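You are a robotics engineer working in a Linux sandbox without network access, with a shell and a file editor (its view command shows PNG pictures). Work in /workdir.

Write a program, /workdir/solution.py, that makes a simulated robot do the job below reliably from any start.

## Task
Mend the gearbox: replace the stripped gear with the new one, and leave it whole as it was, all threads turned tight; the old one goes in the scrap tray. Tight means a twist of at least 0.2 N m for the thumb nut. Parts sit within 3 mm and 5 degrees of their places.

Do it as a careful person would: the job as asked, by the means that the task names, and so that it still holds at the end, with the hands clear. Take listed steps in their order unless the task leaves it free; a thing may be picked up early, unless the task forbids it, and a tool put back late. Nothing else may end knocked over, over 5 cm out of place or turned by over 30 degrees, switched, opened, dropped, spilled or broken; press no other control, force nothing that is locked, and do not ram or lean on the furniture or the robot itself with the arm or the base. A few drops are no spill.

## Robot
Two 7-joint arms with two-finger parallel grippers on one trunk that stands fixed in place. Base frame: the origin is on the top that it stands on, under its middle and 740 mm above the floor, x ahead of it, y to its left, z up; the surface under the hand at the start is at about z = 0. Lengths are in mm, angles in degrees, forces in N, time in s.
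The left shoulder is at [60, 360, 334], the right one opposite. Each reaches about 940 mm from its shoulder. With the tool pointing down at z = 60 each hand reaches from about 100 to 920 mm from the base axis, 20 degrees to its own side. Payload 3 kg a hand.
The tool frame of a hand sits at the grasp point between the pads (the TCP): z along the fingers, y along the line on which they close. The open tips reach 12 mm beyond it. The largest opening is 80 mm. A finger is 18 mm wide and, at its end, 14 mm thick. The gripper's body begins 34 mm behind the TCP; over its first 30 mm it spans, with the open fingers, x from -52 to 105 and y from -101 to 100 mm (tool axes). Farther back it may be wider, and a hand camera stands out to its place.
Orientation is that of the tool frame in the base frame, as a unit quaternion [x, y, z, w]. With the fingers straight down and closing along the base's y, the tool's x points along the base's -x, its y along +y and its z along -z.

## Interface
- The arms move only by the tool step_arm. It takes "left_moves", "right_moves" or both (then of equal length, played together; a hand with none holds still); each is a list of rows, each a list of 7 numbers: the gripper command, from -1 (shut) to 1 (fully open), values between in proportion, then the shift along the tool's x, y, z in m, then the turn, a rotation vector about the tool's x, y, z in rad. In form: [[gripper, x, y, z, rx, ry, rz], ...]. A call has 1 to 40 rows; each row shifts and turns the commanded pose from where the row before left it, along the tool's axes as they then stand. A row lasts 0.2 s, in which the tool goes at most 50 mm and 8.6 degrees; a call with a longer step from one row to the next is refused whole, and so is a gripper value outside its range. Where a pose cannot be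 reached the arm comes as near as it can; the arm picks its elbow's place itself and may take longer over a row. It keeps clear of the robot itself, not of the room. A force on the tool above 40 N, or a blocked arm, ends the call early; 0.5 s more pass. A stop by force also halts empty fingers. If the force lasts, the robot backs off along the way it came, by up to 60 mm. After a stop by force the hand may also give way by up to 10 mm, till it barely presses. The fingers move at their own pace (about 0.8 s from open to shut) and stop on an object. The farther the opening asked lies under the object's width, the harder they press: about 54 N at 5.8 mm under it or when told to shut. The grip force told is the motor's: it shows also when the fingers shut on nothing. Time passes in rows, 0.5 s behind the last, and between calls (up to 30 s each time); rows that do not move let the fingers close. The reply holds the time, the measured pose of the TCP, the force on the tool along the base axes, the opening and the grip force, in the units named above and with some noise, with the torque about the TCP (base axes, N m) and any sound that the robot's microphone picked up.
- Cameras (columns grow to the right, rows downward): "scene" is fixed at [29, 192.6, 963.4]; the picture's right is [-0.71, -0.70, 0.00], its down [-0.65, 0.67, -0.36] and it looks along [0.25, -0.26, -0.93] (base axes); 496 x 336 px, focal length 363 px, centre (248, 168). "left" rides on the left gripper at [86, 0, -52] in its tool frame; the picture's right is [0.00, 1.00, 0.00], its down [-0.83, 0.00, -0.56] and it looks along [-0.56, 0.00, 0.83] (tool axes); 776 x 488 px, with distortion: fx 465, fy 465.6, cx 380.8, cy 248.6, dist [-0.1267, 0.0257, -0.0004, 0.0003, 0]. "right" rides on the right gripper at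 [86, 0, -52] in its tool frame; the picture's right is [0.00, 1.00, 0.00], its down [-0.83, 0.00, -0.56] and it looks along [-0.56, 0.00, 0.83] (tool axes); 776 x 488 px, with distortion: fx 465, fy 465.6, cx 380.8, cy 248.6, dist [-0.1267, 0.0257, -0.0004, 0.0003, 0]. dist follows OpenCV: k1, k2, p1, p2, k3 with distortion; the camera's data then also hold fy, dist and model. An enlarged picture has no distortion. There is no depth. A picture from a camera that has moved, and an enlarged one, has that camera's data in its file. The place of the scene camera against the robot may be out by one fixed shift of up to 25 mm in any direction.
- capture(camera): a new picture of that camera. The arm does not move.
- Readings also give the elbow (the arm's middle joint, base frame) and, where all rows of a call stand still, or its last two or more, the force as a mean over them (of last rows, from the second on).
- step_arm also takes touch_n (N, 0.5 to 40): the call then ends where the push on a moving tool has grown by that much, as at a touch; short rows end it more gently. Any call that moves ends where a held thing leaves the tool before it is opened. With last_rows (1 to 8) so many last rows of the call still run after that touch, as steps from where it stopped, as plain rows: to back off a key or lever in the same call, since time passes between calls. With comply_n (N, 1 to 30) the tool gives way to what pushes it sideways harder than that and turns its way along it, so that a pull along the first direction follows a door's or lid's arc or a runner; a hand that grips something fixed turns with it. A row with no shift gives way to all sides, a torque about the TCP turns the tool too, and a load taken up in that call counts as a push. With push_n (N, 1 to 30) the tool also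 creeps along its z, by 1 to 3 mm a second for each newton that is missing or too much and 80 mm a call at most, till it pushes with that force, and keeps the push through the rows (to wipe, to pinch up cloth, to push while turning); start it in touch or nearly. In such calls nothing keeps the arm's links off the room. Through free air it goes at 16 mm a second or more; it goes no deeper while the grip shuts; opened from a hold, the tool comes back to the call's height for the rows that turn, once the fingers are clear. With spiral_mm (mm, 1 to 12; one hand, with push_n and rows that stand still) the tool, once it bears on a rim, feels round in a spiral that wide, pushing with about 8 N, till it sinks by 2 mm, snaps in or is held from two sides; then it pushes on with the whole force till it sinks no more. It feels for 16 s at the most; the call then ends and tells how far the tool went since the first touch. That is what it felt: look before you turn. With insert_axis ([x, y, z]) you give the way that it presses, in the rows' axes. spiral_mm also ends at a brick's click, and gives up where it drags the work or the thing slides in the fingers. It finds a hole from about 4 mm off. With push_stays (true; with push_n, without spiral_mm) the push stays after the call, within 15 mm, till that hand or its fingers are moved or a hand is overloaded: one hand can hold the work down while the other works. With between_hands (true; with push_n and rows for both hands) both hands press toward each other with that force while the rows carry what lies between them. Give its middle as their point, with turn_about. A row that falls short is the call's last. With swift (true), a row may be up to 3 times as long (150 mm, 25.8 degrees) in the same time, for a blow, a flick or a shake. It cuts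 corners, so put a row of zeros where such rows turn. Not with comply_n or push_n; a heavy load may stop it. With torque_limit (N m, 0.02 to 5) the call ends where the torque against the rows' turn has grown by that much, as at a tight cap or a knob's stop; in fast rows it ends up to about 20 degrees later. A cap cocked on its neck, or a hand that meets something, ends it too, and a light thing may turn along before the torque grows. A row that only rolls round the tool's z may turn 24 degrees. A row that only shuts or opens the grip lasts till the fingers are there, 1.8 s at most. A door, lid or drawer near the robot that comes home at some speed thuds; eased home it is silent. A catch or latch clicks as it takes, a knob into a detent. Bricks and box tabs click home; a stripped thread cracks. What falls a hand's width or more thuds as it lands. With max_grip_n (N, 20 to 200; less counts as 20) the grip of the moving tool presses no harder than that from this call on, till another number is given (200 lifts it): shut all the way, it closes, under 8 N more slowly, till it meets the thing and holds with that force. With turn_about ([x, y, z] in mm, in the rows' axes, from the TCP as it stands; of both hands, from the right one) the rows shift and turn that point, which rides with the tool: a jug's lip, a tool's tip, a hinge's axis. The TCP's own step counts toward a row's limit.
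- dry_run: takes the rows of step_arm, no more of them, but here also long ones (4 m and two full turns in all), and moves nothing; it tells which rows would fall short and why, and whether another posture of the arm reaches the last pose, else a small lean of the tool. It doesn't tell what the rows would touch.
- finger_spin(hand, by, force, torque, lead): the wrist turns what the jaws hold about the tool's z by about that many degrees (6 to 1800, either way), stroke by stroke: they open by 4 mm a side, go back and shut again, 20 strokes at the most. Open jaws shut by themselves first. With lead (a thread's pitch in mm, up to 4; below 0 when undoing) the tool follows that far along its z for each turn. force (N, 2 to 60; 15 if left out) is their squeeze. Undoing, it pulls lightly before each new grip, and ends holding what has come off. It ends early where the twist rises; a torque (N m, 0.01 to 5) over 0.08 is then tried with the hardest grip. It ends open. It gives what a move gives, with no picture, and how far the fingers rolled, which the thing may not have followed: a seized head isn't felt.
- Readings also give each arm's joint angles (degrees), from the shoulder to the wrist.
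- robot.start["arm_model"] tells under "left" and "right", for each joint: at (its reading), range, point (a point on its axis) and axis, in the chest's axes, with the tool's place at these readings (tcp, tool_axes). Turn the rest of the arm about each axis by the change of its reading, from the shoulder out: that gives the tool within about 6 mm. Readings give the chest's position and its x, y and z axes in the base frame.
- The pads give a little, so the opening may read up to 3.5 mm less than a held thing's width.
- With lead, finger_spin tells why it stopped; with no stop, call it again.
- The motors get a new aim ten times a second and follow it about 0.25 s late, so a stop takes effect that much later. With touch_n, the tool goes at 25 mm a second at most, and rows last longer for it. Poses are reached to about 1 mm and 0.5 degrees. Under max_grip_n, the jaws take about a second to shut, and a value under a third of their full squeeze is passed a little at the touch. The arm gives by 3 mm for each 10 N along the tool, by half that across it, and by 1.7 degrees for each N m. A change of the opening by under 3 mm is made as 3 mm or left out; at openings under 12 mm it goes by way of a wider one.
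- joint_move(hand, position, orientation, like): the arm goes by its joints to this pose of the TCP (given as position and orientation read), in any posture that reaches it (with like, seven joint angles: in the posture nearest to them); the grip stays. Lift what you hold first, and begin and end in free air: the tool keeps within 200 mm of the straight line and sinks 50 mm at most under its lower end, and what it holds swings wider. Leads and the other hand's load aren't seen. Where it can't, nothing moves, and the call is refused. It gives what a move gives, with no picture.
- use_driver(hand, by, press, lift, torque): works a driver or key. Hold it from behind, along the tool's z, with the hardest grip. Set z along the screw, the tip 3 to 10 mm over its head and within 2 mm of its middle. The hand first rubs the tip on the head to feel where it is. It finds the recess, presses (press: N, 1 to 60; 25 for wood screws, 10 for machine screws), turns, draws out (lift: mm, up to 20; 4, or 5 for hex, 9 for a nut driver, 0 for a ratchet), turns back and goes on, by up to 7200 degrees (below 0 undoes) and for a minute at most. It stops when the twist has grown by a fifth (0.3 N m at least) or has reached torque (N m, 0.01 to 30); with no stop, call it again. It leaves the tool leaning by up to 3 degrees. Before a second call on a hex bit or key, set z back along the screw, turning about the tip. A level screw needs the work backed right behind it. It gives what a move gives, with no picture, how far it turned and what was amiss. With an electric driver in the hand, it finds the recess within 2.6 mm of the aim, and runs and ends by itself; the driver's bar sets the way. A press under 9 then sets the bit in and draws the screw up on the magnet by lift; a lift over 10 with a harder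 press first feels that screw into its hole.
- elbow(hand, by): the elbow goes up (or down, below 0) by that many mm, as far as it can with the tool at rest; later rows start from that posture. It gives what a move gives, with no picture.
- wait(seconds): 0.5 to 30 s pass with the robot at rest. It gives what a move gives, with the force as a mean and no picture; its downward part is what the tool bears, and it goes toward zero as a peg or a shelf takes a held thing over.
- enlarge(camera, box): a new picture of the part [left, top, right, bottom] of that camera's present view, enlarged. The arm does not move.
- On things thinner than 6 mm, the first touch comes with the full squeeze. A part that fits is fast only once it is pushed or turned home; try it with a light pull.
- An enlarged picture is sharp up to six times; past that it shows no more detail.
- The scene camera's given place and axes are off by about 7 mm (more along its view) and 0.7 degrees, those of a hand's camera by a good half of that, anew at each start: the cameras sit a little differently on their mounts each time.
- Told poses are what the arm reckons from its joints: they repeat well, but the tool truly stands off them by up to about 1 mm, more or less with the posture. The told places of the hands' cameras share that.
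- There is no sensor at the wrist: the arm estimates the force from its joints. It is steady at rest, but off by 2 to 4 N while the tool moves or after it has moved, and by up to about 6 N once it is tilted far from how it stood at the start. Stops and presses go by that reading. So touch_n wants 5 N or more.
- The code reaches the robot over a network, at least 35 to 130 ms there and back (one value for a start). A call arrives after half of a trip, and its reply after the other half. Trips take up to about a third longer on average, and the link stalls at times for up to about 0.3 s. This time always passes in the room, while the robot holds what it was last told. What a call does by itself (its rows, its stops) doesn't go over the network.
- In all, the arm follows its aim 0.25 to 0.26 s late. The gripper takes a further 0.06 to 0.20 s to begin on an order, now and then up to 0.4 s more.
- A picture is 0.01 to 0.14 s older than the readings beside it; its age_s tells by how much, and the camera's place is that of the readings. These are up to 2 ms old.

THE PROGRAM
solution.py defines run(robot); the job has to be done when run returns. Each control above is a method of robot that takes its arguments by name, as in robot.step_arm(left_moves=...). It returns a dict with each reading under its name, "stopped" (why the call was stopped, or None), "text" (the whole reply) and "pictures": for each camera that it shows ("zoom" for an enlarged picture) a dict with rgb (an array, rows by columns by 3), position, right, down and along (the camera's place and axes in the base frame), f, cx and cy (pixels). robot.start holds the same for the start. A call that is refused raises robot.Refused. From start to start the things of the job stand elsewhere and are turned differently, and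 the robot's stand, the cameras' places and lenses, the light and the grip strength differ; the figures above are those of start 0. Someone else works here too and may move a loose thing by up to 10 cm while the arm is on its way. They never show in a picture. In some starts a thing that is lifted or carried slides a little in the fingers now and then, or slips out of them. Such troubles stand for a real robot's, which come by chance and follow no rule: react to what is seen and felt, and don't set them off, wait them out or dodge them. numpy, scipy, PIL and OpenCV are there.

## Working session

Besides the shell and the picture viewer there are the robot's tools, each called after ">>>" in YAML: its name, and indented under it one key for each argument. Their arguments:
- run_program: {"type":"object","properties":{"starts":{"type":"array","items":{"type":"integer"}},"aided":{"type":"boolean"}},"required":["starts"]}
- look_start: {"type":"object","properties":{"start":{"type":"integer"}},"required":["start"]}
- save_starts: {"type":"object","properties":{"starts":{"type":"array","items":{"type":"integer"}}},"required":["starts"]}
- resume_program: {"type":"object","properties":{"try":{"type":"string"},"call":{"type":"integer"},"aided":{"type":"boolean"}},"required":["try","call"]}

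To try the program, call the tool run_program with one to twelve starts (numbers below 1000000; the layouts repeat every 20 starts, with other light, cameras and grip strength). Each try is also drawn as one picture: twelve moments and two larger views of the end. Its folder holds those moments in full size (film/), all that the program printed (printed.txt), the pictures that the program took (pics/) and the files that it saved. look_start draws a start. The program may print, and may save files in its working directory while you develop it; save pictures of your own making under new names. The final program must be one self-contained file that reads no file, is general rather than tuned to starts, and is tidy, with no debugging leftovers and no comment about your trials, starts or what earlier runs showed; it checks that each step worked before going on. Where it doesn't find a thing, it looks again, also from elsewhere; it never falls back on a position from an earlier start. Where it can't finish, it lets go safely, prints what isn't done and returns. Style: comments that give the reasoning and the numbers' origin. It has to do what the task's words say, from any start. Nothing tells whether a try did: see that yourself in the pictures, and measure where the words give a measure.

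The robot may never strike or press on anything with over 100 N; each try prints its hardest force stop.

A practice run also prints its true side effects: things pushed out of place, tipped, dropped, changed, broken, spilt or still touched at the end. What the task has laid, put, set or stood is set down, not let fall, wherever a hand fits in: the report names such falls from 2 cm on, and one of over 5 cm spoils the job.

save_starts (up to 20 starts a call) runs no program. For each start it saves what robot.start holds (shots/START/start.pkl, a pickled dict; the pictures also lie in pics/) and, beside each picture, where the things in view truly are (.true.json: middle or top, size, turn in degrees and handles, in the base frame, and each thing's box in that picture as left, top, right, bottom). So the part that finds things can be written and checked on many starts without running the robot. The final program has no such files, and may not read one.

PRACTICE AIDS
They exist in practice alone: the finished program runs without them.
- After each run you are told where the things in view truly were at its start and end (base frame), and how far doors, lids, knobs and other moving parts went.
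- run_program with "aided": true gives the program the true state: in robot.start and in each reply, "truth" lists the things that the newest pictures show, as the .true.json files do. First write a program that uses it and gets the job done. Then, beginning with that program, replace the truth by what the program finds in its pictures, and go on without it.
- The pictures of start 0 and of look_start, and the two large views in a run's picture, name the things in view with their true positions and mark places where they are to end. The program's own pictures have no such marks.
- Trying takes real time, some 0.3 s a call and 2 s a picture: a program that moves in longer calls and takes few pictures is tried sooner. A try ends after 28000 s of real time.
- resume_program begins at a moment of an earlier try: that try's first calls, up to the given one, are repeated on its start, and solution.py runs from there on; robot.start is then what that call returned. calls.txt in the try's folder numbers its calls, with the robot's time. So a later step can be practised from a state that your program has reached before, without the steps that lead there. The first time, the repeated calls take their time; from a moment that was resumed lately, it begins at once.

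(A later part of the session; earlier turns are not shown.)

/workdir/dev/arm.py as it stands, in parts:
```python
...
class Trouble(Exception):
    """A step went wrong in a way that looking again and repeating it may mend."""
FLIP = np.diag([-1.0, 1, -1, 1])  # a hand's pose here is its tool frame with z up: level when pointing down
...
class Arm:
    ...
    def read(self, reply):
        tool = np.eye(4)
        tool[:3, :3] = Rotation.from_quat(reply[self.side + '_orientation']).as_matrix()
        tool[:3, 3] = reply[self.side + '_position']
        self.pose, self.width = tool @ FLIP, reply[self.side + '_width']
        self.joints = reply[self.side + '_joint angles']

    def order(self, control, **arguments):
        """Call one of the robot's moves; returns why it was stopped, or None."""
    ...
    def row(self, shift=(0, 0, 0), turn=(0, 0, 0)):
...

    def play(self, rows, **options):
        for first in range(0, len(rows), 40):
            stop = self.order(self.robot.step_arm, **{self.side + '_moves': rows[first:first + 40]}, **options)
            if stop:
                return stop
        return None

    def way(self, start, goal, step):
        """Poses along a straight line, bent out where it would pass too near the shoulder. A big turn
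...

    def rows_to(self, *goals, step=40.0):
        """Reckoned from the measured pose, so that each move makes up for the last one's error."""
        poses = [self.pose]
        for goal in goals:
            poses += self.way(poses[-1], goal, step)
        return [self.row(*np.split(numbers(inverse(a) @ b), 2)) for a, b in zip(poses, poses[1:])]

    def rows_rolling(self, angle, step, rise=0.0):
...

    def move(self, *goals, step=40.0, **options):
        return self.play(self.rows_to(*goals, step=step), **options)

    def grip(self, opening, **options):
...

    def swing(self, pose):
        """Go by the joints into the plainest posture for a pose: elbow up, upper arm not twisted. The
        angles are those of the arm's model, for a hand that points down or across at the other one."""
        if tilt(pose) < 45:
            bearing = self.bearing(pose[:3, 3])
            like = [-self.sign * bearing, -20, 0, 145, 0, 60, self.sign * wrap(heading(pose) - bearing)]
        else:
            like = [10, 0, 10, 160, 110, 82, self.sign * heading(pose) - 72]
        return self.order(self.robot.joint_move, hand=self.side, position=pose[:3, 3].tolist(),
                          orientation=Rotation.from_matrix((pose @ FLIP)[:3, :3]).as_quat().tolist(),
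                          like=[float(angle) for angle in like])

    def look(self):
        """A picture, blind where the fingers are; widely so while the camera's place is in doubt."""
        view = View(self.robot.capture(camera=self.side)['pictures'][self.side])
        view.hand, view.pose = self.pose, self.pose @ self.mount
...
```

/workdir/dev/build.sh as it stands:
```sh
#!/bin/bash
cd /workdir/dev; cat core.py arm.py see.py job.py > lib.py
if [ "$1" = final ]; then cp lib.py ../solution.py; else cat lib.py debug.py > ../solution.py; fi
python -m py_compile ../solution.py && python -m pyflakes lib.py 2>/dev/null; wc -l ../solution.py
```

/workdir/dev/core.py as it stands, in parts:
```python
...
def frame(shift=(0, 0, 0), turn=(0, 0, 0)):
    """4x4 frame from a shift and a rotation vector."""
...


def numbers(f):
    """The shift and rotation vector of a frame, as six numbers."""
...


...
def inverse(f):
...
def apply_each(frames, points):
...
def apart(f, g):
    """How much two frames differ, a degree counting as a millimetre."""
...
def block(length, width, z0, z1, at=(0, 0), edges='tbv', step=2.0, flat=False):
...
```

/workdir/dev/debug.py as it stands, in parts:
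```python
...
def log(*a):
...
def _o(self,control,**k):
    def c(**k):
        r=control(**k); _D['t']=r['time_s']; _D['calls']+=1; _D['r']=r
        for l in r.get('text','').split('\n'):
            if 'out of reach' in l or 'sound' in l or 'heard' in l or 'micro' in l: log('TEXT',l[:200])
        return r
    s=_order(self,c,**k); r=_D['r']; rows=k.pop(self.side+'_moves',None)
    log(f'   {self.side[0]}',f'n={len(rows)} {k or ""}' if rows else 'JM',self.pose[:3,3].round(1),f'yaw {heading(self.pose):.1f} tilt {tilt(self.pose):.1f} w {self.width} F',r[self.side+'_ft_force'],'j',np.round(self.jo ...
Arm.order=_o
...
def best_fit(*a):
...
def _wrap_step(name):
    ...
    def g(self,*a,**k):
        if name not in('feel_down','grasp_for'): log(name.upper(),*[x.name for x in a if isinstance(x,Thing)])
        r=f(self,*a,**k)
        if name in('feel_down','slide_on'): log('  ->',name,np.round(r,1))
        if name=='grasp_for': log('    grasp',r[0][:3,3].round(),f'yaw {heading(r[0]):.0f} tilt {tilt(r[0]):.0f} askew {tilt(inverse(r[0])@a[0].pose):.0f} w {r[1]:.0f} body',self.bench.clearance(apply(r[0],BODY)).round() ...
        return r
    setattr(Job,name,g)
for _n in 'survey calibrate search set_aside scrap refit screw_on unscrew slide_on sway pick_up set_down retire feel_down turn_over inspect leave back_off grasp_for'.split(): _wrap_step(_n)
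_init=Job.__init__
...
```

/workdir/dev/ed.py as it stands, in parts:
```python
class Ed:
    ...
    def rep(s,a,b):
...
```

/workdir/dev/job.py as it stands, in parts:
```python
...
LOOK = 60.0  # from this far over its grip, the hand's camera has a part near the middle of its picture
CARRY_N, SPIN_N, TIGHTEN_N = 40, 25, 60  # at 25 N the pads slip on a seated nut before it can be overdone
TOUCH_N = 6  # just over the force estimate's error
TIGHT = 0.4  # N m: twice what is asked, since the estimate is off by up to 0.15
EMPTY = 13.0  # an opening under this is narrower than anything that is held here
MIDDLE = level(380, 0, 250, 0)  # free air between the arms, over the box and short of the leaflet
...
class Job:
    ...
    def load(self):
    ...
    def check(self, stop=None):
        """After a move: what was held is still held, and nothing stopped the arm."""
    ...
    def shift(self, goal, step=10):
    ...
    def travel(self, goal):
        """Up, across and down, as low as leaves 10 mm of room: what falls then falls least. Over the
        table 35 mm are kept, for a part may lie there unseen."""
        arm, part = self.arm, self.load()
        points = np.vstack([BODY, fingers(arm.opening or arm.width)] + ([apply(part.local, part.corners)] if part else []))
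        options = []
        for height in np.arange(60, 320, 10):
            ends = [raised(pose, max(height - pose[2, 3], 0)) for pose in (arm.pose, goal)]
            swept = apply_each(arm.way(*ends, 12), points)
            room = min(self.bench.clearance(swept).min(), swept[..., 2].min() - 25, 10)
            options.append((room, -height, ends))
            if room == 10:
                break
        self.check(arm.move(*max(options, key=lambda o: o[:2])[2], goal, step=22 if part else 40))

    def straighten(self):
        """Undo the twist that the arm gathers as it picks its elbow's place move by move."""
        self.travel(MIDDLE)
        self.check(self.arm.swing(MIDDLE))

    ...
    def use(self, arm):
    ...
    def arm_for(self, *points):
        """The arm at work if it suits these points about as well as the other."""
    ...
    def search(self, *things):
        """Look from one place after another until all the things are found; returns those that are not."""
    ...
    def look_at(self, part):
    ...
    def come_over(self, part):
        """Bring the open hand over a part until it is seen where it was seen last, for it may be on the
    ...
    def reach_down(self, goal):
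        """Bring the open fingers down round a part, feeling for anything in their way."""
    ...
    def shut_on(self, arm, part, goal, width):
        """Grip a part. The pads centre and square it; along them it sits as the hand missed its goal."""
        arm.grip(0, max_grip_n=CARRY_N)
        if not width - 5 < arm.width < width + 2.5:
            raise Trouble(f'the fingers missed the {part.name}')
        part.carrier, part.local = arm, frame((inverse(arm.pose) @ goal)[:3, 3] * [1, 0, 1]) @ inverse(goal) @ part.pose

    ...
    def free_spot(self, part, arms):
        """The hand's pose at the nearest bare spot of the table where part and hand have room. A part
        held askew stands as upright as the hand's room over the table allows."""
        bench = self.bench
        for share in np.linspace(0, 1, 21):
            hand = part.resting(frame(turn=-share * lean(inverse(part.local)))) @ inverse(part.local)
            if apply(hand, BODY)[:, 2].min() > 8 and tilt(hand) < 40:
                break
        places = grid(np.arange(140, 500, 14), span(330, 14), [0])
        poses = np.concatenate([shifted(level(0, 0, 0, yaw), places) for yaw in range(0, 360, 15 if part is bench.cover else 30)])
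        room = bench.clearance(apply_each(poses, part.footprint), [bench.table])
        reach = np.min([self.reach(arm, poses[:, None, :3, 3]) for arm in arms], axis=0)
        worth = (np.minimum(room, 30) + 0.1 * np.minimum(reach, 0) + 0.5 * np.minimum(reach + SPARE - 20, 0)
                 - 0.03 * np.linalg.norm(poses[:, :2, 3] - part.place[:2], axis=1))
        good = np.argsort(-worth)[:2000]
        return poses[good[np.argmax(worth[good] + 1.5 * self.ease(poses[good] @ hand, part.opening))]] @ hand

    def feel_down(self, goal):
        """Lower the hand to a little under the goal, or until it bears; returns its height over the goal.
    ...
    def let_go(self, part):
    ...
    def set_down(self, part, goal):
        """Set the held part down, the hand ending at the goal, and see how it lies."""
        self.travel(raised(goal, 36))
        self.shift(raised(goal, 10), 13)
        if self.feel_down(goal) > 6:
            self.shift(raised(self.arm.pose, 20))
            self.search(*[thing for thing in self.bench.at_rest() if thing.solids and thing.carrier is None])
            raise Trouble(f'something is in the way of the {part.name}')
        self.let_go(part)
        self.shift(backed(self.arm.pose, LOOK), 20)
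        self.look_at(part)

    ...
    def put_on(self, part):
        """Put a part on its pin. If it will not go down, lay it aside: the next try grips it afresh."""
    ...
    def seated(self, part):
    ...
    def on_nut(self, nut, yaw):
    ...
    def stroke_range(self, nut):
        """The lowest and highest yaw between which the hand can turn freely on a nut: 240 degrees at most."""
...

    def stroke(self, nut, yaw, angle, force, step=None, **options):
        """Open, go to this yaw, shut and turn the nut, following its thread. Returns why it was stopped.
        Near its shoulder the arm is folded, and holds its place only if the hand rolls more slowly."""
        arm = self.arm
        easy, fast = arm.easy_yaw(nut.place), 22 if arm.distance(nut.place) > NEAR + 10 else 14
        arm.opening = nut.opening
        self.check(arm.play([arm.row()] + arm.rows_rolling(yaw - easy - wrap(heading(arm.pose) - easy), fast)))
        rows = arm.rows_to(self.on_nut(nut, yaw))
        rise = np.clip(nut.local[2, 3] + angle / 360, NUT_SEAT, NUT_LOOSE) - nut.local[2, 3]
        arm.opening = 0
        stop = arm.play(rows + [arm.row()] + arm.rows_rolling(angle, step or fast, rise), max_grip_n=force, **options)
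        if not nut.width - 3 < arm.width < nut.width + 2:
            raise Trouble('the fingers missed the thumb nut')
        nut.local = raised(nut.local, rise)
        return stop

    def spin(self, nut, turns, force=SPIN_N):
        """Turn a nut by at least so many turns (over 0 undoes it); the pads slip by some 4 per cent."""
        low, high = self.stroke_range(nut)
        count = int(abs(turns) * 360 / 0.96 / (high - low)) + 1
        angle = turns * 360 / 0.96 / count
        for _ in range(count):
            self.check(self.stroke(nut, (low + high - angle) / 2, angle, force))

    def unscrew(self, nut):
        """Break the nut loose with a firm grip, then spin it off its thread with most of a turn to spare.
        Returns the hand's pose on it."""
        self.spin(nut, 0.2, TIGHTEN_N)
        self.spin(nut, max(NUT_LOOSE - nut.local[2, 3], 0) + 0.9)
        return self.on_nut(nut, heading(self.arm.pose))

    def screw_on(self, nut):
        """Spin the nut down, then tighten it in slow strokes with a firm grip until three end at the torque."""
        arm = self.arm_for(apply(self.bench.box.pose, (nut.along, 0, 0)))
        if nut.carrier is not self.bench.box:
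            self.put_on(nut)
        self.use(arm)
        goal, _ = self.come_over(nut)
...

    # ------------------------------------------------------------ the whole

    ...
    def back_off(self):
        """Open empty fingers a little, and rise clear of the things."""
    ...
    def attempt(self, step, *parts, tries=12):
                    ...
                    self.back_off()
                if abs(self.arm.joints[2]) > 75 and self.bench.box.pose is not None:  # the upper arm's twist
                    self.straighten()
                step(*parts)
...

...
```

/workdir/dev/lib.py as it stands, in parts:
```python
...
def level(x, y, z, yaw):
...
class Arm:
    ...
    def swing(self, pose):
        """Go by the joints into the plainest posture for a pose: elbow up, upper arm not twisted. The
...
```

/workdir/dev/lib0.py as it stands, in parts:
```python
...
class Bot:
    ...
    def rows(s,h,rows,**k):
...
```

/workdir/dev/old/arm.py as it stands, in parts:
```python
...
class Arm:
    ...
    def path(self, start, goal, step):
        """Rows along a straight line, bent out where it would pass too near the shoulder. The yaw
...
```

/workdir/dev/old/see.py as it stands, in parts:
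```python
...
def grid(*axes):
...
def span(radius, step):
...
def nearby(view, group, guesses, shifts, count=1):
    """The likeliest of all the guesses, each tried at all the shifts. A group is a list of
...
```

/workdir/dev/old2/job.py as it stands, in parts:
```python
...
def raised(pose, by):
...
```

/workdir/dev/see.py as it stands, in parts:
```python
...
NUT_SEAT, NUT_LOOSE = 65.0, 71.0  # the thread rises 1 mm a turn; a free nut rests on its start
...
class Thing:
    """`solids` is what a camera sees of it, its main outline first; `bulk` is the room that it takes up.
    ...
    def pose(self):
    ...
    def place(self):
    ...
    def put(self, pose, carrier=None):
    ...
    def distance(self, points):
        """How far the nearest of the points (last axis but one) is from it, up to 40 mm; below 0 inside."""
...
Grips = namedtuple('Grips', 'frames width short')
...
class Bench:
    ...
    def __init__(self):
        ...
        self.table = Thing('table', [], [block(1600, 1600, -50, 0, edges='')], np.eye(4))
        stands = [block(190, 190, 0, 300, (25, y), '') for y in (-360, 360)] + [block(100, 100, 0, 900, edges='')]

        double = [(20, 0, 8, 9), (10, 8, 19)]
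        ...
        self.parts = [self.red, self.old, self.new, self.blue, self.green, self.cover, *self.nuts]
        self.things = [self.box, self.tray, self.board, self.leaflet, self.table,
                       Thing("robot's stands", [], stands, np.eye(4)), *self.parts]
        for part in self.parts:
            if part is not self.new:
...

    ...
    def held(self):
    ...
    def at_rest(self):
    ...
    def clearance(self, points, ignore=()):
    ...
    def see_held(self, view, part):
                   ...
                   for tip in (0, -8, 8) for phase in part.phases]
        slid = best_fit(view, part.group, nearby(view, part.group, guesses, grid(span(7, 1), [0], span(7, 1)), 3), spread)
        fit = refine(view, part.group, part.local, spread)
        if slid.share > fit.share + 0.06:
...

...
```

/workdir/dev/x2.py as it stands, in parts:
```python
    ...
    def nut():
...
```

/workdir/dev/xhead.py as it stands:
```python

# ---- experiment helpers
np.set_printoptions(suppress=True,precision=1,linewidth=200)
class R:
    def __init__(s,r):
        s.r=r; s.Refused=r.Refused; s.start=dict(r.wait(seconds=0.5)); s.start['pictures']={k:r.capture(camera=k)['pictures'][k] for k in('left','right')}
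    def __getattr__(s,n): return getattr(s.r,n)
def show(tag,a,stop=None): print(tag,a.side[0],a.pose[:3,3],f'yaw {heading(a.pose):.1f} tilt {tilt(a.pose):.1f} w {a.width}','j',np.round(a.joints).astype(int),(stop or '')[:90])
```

```bash
cd /workdir/dev && cat ed.py
cat > e1.py <<'E'
from ed import Ed
with Ed('arm.py') as rep:
    rep("""        self.joints = reply[self.side + '_joint angles']
""","""        self.joints, self.twist = reply[self.side + '_joint angles'], reply[self.side + '_wrist_torque'][2]
""")
    rep("""        for first in range(0, len(rows), 40):
            stop = self.order(self.robot.step_arm, **{self.side + '_moves': rows[first:first + 40]}, **options)
            if stop:
                return stop
        return None
""","""        return self.order(self.robot.step_arm, **{self.side + '_moves': rows}, **options)
""")
    rep('''    def rows_to(self, *goals, step=40.0):
        """Reckoned from the measured pose, so that each move makes up for the last one's error."""
        poses = [self.pose]
        for goal in goals:
            poses += self.way(poses[-1], goal, step)
        return [self.row(*np.split(numbers(inverse(a) @ b), 2)) for a, b in zip(poses, poses[1:])]
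''','''    def path(self, goals, step=40.0):
        poses = [self.pose]
        for goal in goals:
            poses += self.way(poses[-1], goal, step)
        return poses[1:]

    def rows_along(self, poses):
        """Reckoned from the measured pose, so that each move makes up for the last one's error."""
        return [self.row(*np.split(numbers(inverse(a) @ b), 2)) for a, b in zip([self.pose] + poses, poses)]
''')
    rep("""        return self.play(self.rows_to(*goals, step=step), **options)
""","""        poses = self.path(goals, step)
        for first in range(0, len(poses), 40):  # a call takes 40 rows
            leg = poses[first:first + 40]
            stop = self.play(self.rows_along(leg), **options)
            if stop:
                return stop
            if apart(self.pose, leg[-1]) > 8:  # the arm keeps clear of the robot by falling short
                raise Trouble(f'the {self.side} hand cannot get there')
        return None
""")
    rep("""        return self.order(self.robot.joint_move, hand=self.side, position=pose[:3, 3].tolist(),
                          orientation=Rotation.from_matrix((pose @ FLIP)[:3, :3]).as_quat().tolist(),
                          like=[float(angle) for angle in like])
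""","""        try:
            return self.order(self.robot.joint_move, hand=self.side, position=pose[:3, 3].tolist(),
                              orientation=Rotation.from_matrix((pose @ FLIP)[:3, :3]).as_quat().tolist(),
                              like=[float(angle) for angle in like])
        except Trouble:  # no way by the joints: go straight, in whatever posture
            return self.move(pose)
""")
with Ed('see.py') as rep:
    rep("""        stands = [block(190, 190, 0, 300, (25, y), '') for y in (-360, 360)] + [block(100, 100, 0, 900, edges='')]
""","""        stands = [block(190, 190, 0, 900, (25, y), '') for y in (-360, 360)] + [block(100, 100, 0, 900, edges='')]
        self.stands = Thing("robot's stands", [], stands, np.eye(4))
""")
    rep("""        self.things = [self.box, self.tray, self.board, self.leaflet, self.table,
                       Thing("robot's stands", [], stands, np.eye(4)), *self.parts]
""","""        self.things = [self.box, self.tray, self.board, self.leaflet, self.table, self.stands, *self.parts]
""")
    rep("""        slid = best_fit(view, part.group, nearby(view, part.group, guesses, grid(span(7, 1), [0], span(7, 1)), 3), spread)
""","""        shifts = grid(span(7, 1), [0], np.arange(-12, 6))
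        slid = best_fit(view, part.group, nearby(view, part.group, guesses, shifts, 3), spread)
""")
with Ed('job.py') as rep:
    rep("""CARRY_N, SPIN_N, TIGHTEN_N = 40, 25, 60  # at 25 N the pads slip on a seated nut before it can be overdone
""","""# Grips. On a seated nut the pads slip at about 0.012 N m for each newton, so a nut cannot be overdone.
FIRM_N, SPIN_N, HARDEST_N = 40, 25, 200
""")
    rep("""TIGHT = 0.4  # N m: twice what is asked, since the estimate is off by up to 0.15
""","""TIGHT = 0.3  # N m: what is asked, and 0.1 for the estimate's error
""")
    rep('''        table 35 mm are kept, for a part may lie there unseen."""
        arm, part = self.arm, self.load()
''','''        table 35 mm are kept, for a part may lie there unseen. Close to the robot, the hand may have
        to do its turning at the other end of the way."""
        arm, bench, part = self.arm, self.bench, self.load()
''')
    rep("""            ends = [raised(pose, max(height - pose[2, 3], 0)) for pose in (arm.pose, goal)]
            swept = apply_each(arm.way(*ends, 12), points)
            room = min(self.bench.clearance(swept).min(), swept[..., 2].min() - 25, 10)
            options.append((room, -height, ends))
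            if room == 10:
                break
        self.check(arm.move(*max(options, key=lambda o: o[:2])[2], goal, step=22 if part else 40))
""","""            start, end = (raised(pose, max(height - pose[2, 3], 0)) for pose in (arm.pose, goal))
            across = frame(end[:3, 3] - start[:3, 3])
            for via, detour in ((across @ start, 40), (inverse(across) @ end, 40), (end, 0)):
                swept = apply_each(arm.way(start, via, 12) + arm.way(via, end, 12), points)
                room = min(bench.clearance(swept, [bench.stands]).min(), swept[..., 2].min() - 25, 10)
                options.append((room, min(bench.stands.distance(swept).min(), 10), -height - detour, [start, via, end]))
            if room == 10:
                break
        self.check(arm.move(*max(options, key=lambda option: option[:3])[3], goal, step=22 if part else 40))
""")
    rep('''place move by move."""
        self.travel(MIDDLE)
''','''place move by move. The hand
        sags on the way, so it begins higher up."""
        self.travel(raised(MIDDLE, 70))
''')
    rep("arm.grip(0, max_grip_n=CARRY_N)","arm.grip(0, max_grip_n=FIRM_N)")
    rep("""                 - 0.03 * np.linalg.norm(poses[:, :2, 3] - part.place[:2], axis=1))
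""","""                 + 0.06 * np.minimum(poses[:, 0, 3] - 230, 0)  # if shifted toward the stands, it is still in reach
                 - 0.03 * np.linalg.norm(poses[:, :2, 3] - part.place[:2], axis=1))
""")
    rep('''        """Set the held part down, the hand ending at the goal, and see how it lies."""
        self.travel(raised(goal, 36))
        self.shift(raised(goal, 10), 13)
        if self.feel_down(goal) > 6:
            self.shift(raised(self.arm.pose, 20))
            self.search(*[thing for thing in self.bench.at_rest() if thing.solids and thing.carrier is None])
            raise Trouble(f'something is in the way of the {part.name}')
        self.let_go(part)
''','''        """Set the held part down, the hand ending at the goal, and see how it lies. It is felt for from
        15 mm up: that far it can have slid down the pads and still be held."""
        self.travel(raised(goal, 36))
        self.shift(raised(goal, 15), 11)
        height = self.feel_down(goal)
        self.let_go(part)
        part.put(raised(part.pose, -height))
''')
    rep("""        rows = arm.rows_to(self.on_nut(nut, yaw))
""","""        rows = arm.rows_along(arm.path([self.on_nut(nut, yaw)]))
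""")
    rep('''    def stroke(self, nut, yaw, angle, force, step=None, **options):
        """Open, go to this yaw, shut and turn the nut, following its thread. Returns why it was stopped.
''','''    def stroke(self, nut, yaw, angle, force):
        """Open, go to this yaw, shut and turn the nut, following its thread.
''')
    rep("""        stop = arm.play(rows + [arm.row()] + arm.rows_rolling(angle, step or fast, rise), max_grip_n=force, **options)
""","""        self.check(arm.play(rows + [arm.row()] + arm.rows_rolling(angle, fast, rise), max_grip_n=force))
""")
    rep("""        nut.local = raised(nut.local, rise)
        return stop
""","""        nut.local = raised(nut.local, rise)
""")
    rep("""            self.check(self.stroke(nut, (low + high - angle) / 2, angle, force))
""","""            self.stroke(nut, (low + high - angle) / 2, angle, force)
""")
    rep("self.spin(nut, 0.2, TIGHTEN_N)","self.spin(nut, 0.2, HARDEST_N)")
    s=open('job.py').read()
    old=s[s.index("    def screw_on(self, nut):"):s.index("    # ------------------------------------------------------------ the whole")]
    rep(old,'''    def wring(self, nut):
        """One slow, firm stroke; returns the twist that the nut took. On a seated nut the twist swings as
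        the pads ride over the knurl, once in 40 degrees, so it is read every 5 and the top two count."""
        arm, twists = self.arm, []
        self.stroke(nut, np.mean(self.stroke_range(nut)) + 22, -5, FIRM_N)
        for _ in range(8):
            twists.append(arm.twist)
            self.check(arm.play(arm.rows_rolling(-5, 6)))
        twists.append(arm.twist)
        arm.grip(nut.opening)
        idle = arm.twist
        arm.play([arm.row()] * 2)
        return np.mean(sorted(twists)[-2:]) - (idle + arm.twist) / 2

    def settle_on(self, nut):
        """Bring the open fingers round a nut on its stud, by a fresh look: turning it nudges the box."""
        self.back_off()
        goal, _ = self.come_over(nut)
        if nut.carrier is not self.bench.box:
            raise Trouble('the thumb nut is not on its stud')
        self.reach_down(goal)

    def screw_on(self, nut):
        """Spin the nut down, then wring it until two strokes have met the twist that is asked."""
        if nut.carrier is not self.bench.box:
            self.put_on(nut)
        self.use(self.arm_for(nut.place))
        self.settle_on(nut)
        self.spin(nut, NUT_SEAT - min(nut.local[2, 3], NUT_LOOSE) - 0.3)
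        self.settle_on(nut)
        met = 0
        for _ in range(12):  # a turn and a half
            if met < 2:
                met += self.wring(nut) > TIGHT
        self.shift(raised(self.arm.pose, LOOK), 20)
        self.look_at(nut)
        if met < 2 or not self.seated(nut):
            raise Trouble('the thumb nut is not tight yet')

''')
    rep("""                if abs(self.arm.joints[2]) > 75 and self.bench.box.pose is not None:  # the upper arm's twist
""","""                twisted = abs(self.arm.joints[2]) > 75  # the upper arm's twist
                if twisted and not self.load() and self.bench.box.pose is not None:
""")
with Ed('debug.py') as rep:
    rep("""        if name in('feel_down','slide_on'): log('  ->',name,np.round(r,1))""","""        if name in('feel_down','slide_on','wring'): log('  ->',name,np.round(r,2))""")
    rep("back_off grasp_for'","back_off grasp_for wring straighten'")
    rep("""'j',np.round""","""'T',self.twist,'j',np.round""")
E
python e1.py && ./build.sh && grep -n 'def back_off' -A10 job.py
```

```text
class Ed:
    def __init__(s,f): s.f=f; s.s=open(f).read()
    def __enter__(s): return s.rep
    def rep(s,a,b):
        assert s.s.count(a)==1,(s.f,s.s.count(a),a)
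        s.s=s.s.replace(a,b)
    def __exit__(s,*e):
        if e[0] is None: open(s.f,'w').write(s.s)
1617 ../solution.py
595:    def back_off(self):
596-        """Open empty fingers a little, and rise clear of the things."""
597-        arm = self.arm
598-        if not self.load() and arm.opening == 0:
599-            arm.grip(min(max(arm.width + 10, 27), 80))
600-        if arm.pose[2, 3] < 140:
601-            clear = backed(arm.pose, 0 if self.load() else 20)
602-            self.check(arm.move(clear, raised(clear, max(140 - clear[2, 3], 0)), step=10))
603-
604-    def attempt(self, step, *parts, tries=12):
605-        """Do a step, beginning it again after each trouble; says whether it was done."""
```

```bash
cd /workdir/dev && cat > x2.py <<'E'
def run(robot):
    robot=R(robot); a=Arm(robot,'right'); a.opening=0; show('0',a)
    _m=a.move
    show('up',a,a.move(level(380,0,320,0)))
    a.move=lambda p:'REFUSED'
    show('swing',a,a.swing(MIDDLE))
E
cat lib.py xhead.py x2.py > ../solution.py
```

```text
(no output)
```

>>> resume_program:
  try: "027_start16"
  call: 70
  aided: true

```text
start 16: the program ran to its end; ended at 225 s after 5 calls; force stops 0; side effects: gb nut1 is still touched; picture: runs/030_start16/film.png
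truly, at the start (base frame, mm): gearbox base middle [227.0, 69.0, 39.0], turned -39.0 degrees; red gear middle [178.0, 108.0, 44.0], turned -39.0 degrees; new gear middle [328.0, -216.0, 22.0], turned 34.0 degrees; blue gear middle [240.0, 58.0, 49.0], turned -39.0 degrees; green gear middle [275.0, 30.0, 49.0], turned -39.0 degrees; clear cover middle [227.0, 69.0, 70.0], turned -39.0 degrees; thumb nut middle [147.0, 133.0, 72.0], turned -39.0 degrees; thumb nut middle [306.0, 5.0, 72.0], turned -39.0 degrees; stripped gear middle [211.0, 86.0, 44.0], turned -39.0 degrees; scrap top [322.0, 333.0, 4.0], turned -82.0 degrees; gearbox leaflet middle [537.0, 27.0, 133.0], turned -84.0 degrees; scrap tray middle [322.0, 333.0, 14.0], turned -82.0 degrees
truly, at the end (base frame, mm): gearbox base middle [226.0, 69.0, 39.0], turned -39.0 degrees; red gear middle [177.0, 108.0, 44.0], turned -39.0 degrees; new gear middle [328.0, -216.0, 22.0], turned 34.0 degrees; blue gear middle [240.0, 58.0, 49.0], turned -39.0 degrees; green gear middle [275.0, 30.0, 49.0], turned -39.0 degrees; clear cover middle [226.0, 69.0, 70.0], turned -39.0 degrees; thumb nut middle [380.0, -1.0, 313.0], turned 145.0 degrees; thumb nut middle [306.0, 5.0, 72.0], turned -39.0 degrees; stripped gear middle [210.0, 86.0, 44.0], turned -39.0 degrees; scrap top [322.0, 333.0, 4.0], turned -82.0 degrees; gearbox leaflet middle [537.0, 27.0, 133.0], turned -84.0 degrees; gear board middle [259.0, -174.0, 12.0], turned -79.0 degrees
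0 r [380.9  -0.5 250.5] yaw -0.1 tilt 0.4 w 23.3 j [-73   9 122 137 -11  48  57] 
up r [380.   -0.7 320.3] yaw -0.1 tilt 0.2 w 23.3 j [-77  17 128 132 -16  60  60] 
swing r [380.   -0.7 320.3] yaw -0.1 tilt 0.2 w 23.3 j [-77  17 128 132 -16  60  60] REFUSED
```

```bash
cd /workdir/dev && cat > x2.py <<'E'
def run(robot):
    robot=R(robot); a=Arm(robot,'right'); a.opening=0; show('0',a)
    def jm(pose,like):
        try: return a.order(robot.joint_move, hand=a.side, position=pose[:3, 3].tolist(), orientation=Rotation.from_matrix((pose @ FLIP)[:3, :3]).as_quat().tolist(), **({'like':[float(x) for x in like]} if like is not None else {}))
        except Trouble as t: return str(t)
    show('gate',a,jm(a.gate,[3,-46,0,153,0,72,3]))
    if a.pose[2,3]>300: return
    show('low',a,jm(level(380,0,200,0),[48,0,0,140,0,40,48]))
    if abs(a.joints[2])<60: return
    show('out',a,a.move(level(380,80,250,0)))
    show('swing',a,jm(level(380,80,250,0),[54,4,0,130,0,48,54]))
E
cat lib.py xhead.py x2.py > ../solution.py
```

```text
(no output)
```

>>> resume_program:
  try: "027_start16"
  call: 70
  aided: true

```text
start 16: the program ran to its end; ended at 226 s after 7 calls; force stops 0; side effects: gb nut1 is still touched; picture: runs/031_start16/film.png
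truly, at the start (base frame, mm): gearbox base middle [227.0, 69.0, 39.0], turned -39.0 degrees; red gear middle [178.0, 108.0, 44.0], turned -39.0 degrees; new gear middle [328.0, -216.0, 22.0], turned 34.0 degrees; blue gear middle [240.0, 58.0, 49.0], turned -39.0 degrees; green gear middle [275.0, 30.0, 49.0], turned -39.0 degrees; clear cover middle [227.0, 69.0, 70.0], turned -39.0 degrees; thumb nut middle [147.0, 133.0, 72.0], turned -39.0 degrees; thumb nut middle [306.0, 5.0, 72.0], turned -39.0 degrees; stripped gear middle [211.0, 86.0, 44.0], turned -39.0 degrees; scrap top [322.0, 333.0, 4.0], turned -82.0 degrees; gearbox leaflet middle [537.0, 27.0, 133.0], turned -84.0 degrees; scrap tray middle [322.0, 333.0, 14.0], turned -82.0 degrees
truly, at the end (base frame, mm): gearbox base middle [226.0, 69.0, 39.0], turned -39.0 degrees; red gear middle [177.0, 108.0, 44.0], turned -39.0 degrees; new gear middle [328.0, -216.0, 22.0], turned 34.0 degrees; blue gear middle [240.0, 58.0, 49.0], turned -39.0 degrees; green gear middle [275.0, 30.0, 49.0], turned -39.0 degrees; clear cover middle [226.0, 69.0, 70.0], turned -39.0 degrees; thumb nut middle [380.0, 80.0, 243.0], turned 145.0 degrees; thumb nut middle [306.0, 5.0, 72.0], turned -39.0 degrees; stripped gear middle [210.0, 86.0, 44.0], turned -39.0 degrees; scrap top [322.0, 333.0, 4.0], turned -82.0 degrees; gearbox leaflet middle [537.0, 27.0, 133.0], turned -84.0 degrees; scrap tray middle [322.0, 333.0, 14.0], turned -82.0 degrees; gear board middle [259.0, -174.0, 12.0], turned -79.0 degrees
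0 r [380.9  -0.5 250.5] yaw -0.1 tilt 0.4 w 23.3 j [-73   9 122 137 -11  48  57] 
gate r [380.9  -0.5 250.5] yaw -0.1 tilt 0.4 w 23.3 j [-73   9 122 137 -11  48  57] a move was refused: it found no way there; nothing moved
low r [380.9  -0.5 250.5] yaw -0.1 tilt 0.4 w 23.3 j [-73   9 122 137 -11  48  57] a move was refused: it found no way there; nothing moved
out r [380.1  79.9 249.8] yaw -0.1 tilt 0.3 w 23.3 j [-73  -8 126 125   9  50  48] 
swing r [380.1  79.9 249.8] yaw -0.1 tilt 0.3 w 23.3 j [-73  -8 126 125   9  50  48] a move was refused: it found no way there; nothing moved
```

```bash
cd /workdir/dev && cat > x2.py <<'E'
def run(robot):
    robot=R(robot); a=Arm(robot,'right'); a.opening=0; show('0',a)
    def jm(pose,like):
        try: return a.order(robot.joint_move, hand=a.side, position=pose[:3, 3].tolist(), orientation=Rotation.from_matrix((pose @ FLIP)[:3, :3]).as_quat().tolist(), **({'like':[float(x) for x in like]} if like is not None else {}))
        except Trouble as t: return str(t)
    show('same',a,jm(level(380,0,260,0),a.joints))
    T=np.array([48,-5,0,137,0,48,48])
    for share in (0.2,0.3,0.5,1):
        show(share,a,jm(MIDDLE,a.joints+share*(T-a.joints)))
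    show('el',a,a.order(robot.elbow,hand='right',by=50))
    show('full',a,jm(MIDDLE,T))
E
cat lib.py xhead.py x2.py > ../solution.py
```

```text
(no output)
```

>>> resume_program:
  try: "027_start16"
  call: 70
  aided: true

```text
start 16: the program ran to its end; ended at 228 s after 10 calls; force stops 0; side effects: gb nut1 is still touched; picture: runs/032_start16/film.png
truly, at the start (base frame, mm): gearbox base middle [227.0, 69.0, 39.0], turned -39.0 degrees; red gear middle [178.0, 108.0, 44.0], turned -39.0 degrees; new gear middle [328.0, -216.0, 22.0], turned 34.0 degrees; blue gear middle [240.0, 58.0, 49.0], turned -39.0 degrees; green gear middle [275.0, 30.0, 49.0], turned -39.0 degrees; clear cover middle [227.0, 69.0, 70.0], turned -39.0 degrees; thumb nut middle [147.0, 133.0, 72.0], turned -39.0 degrees; thumb nut middle [306.0, 5.0, 72.0], turned -39.0 degrees; stripped gear middle [211.0, 86.0, 44.0], turned -39.0 degrees; scrap top [322.0, 333.0, 4.0], turned -82.0 degrees; gearbox leaflet middle [537.0, 27.0, 133.0], turned -84.0 degrees; scrap tray middle [322.0, 333.0, 14.0], turned -82.0 degrees
truly, at the end (base frame, mm): gearbox base middle [226.0, 69.0, 39.0], turned -39.0 degrees; red gear middle [177.0, 108.0, 44.0], turned -39.0 degrees; new gear middle [328.0, -216.0, 22.0], turned 34.0 degrees; blue gear middle [240.0, 58.0, 49.0], turned -39.0 degrees; green gear middle [275.0, 30.0, 49.0], turned -39.0 degrees; clear cover middle [226.0, 69.0, 70.0], turned -39.0 degrees; thumb nut middle [380.0, 0.0, 243.0], turned 145.0 degrees; thumb nut middle [306.0, 5.0, 72.0], turned -39.0 degrees; stripped gear middle [210.0, 86.0, 44.0], turned -39.0 degrees; scrap top [322.0, 333.0, 4.0], turned -82.0 degrees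; gearbox leaflet middle [537.0, 27.0, 133.0], turned -84.0 degrees; gear board middle [259.0, -174.0, 12.0], turned -79.0 degrees; scrap tray middle [322.0, 333.0, 14.0], turned -82.0 degrees
0 r [380.9  -0.5 250.5] yaw -0.1 tilt 0.4 w 23.3 j [-73   9 122 137 -11  48  57] 
same r [379.9  -0.3 259.8] yaw -0.1 tilt 0.4 w 23.3 j [-72  12 121 137 -13  50  58] 
0.2 r [380.   -0.2 250.3] yaw 0.0 tilt 0.4 w 23.3 j [-60  15 110 137 -19  50  62] 
0.3 r [380.   -0.2 250.3] yaw 0.0 tilt 0.4 w 23.3 j [-60  15 110 137 -19  50  62] a move was refused: it found no way there; nothing moved
0.5 r [380.   -0.2 250.3] yaw 0.0 tilt 0.4 w 23.3 j [-60  15 110 137 -19  50  62] a move was refused: it found no way there; nothing moved
1 r [380.   -0.2 250.3] yaw 0.0 tilt 0.4 w 23.3 j [-60  15 110 137 -19  50  62] a move was refused: it found no way there; nothing moved
el r [380.1  -0.1 250.1] yaw -0.1 tilt 0.4 w 23.3 j [-68  11 117 137 -13  48  58] 
full r [380.1  -0.1 250.1] yaw -0.1 tilt 0.4 w 23.3 j [-68  11 117 137 -13  48  58] a move was refused: it found no way there; nothing moved
```

```bash
cd /workdir/dev && cat > x2.py <<'E'
def run(robot):
    robot=R(robot); a=Arm(robot,'right'); a.opening=0; show('0',a)
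    def jm(pose,like):
        try: return a.order(robot.joint_move, hand=a.side, position=pose[:3, 3].tolist(), orientation=Rotation.from_matrix((pose @ FLIP)[:3, :3]).as_quat().tolist(), **({'like':[float(x) for x in like]} if like is not None else {}))
        except Trouble as t: return str(t)
    T=np.array([48,-5,0,137,0,48,48])
    show('down',a,a.move(level(380,0,120,0),level(380,0,14.5,0),step=20))
    a.grip(40)
    show('up',a,a.move(MIDDLE))
    show('full',a,jm(MIDDLE,T))
    show('gate',a,jm(a.gate,[3,-46,0,153,0,72,3]))
E
cat lib.py xhead.py x2.py > ../solution.py
```

```text
(no output)
```

>>> resume_program:
  try: "027_start16"
  call: 70
  aided: true

```text
start 16: the program ran to its end; ended at 236 s after 8 calls; force stops 1, the hardest at 40 N; side effects: none; picture: runs/033_start16/film.png
truly, at the start (base frame, mm): gearbox base middle [227.0, 69.0, 39.0], turned -39.0 degrees; red gear middle [178.0, 108.0, 44.0], turned -39.0 degrees; new gear middle [328.0, -216.0, 22.0], turned 34.0 degrees; blue gear middle [240.0, 58.0, 49.0], turned -39.0 degrees; green gear middle [275.0, 30.0, 49.0], turned -39.0 degrees; clear cover middle [227.0, 69.0, 70.0], turned -39.0 degrees; thumb nut middle [147.0, 133.0, 72.0], turned -39.0 degrees; thumb nut middle [306.0, 5.0, 72.0], turned -39.0 degrees; stripped gear middle [211.0, 86.0, 44.0], turned -39.0 degrees; scrap top [322.0, 333.0, 4.0], turned -82.0 degrees; gearbox leaflet middle [537.0, 27.0, 133.0], turned -84.0 degrees; scrap tray middle [322.0, 333.0, 14.0], turned -82.0 degrees
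truly, at the end (base frame, mm): gearbox base middle [226.0, 69.0, 39.0], turned -39.0 degrees; red gear middle [177.0, 108.0, 44.0], turned -39.0 degrees; new gear middle [328.0, -216.0, 22.0], turned 34.0 degrees; blue gear middle [240.0, 58.0, 49.0], turned -39.0 degrees; green gear middle [275.0, 30.0, 49.0], turned -39.0 degrees; clear cover middle [226.0, 69.0, 70.0], turned -39.0 degrees; thumb nut middle [378.0, 0.0, 7.0], turned 145.0 degrees; thumb nut middle [306.0, 5.0, 72.0], turned -39.0 degrees; stripped gear middle [210.0, 86.0, 44.0], turned -39.0 degrees; scrap top [322.0, 333.0, 4.0], turned -82.0 degrees; gear board middle [259.0, -174.0, 12.0], turned -79.0 degrees
0 r [380.9  -0.5 250.5] yaw -0.1 tilt 0.4 w 23.3 j [-73   9 122 137 -11  48  57] 
down r [379.2   0.3  22.5] yaw -0.1 tilt 1.1 w 23.3 j [-91 -34 146 134  50  25  12] stopped in row 13 (right hand): the force on the tool passed its limit at 40 N (the readin
up r [380.8   0.7 249.4] yaw -0.1 tilt 0.2 w 40.3 j [-63  12 112 137 -15  49  59] 
full r [380.3  -0.2 249.9] yaw -0.1 tilt 0.3 w 40.3 j [ 46  -5   3 137   0  48  48] 
gate r [ 369.9 -345.   369.7] yaw -0.1 tilt 0.2 w 40.3 j [  3 -46   0 153   0  72   3]
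```

```bash
cd /workdir/dev && cat > e1.py <<'E'
from ed import Ed
with Ed('job.py') as rep:
    rep('''place move by move. The hand
        sags on the way, so it begins higher up."""
        self.travel(raised(MIDDLE, 70))
''','''place move by move."""
        self.travel(MIDDLE)
''')
E
python e1.py && ./build.sh
```

```text
1616 ../solution.py
```

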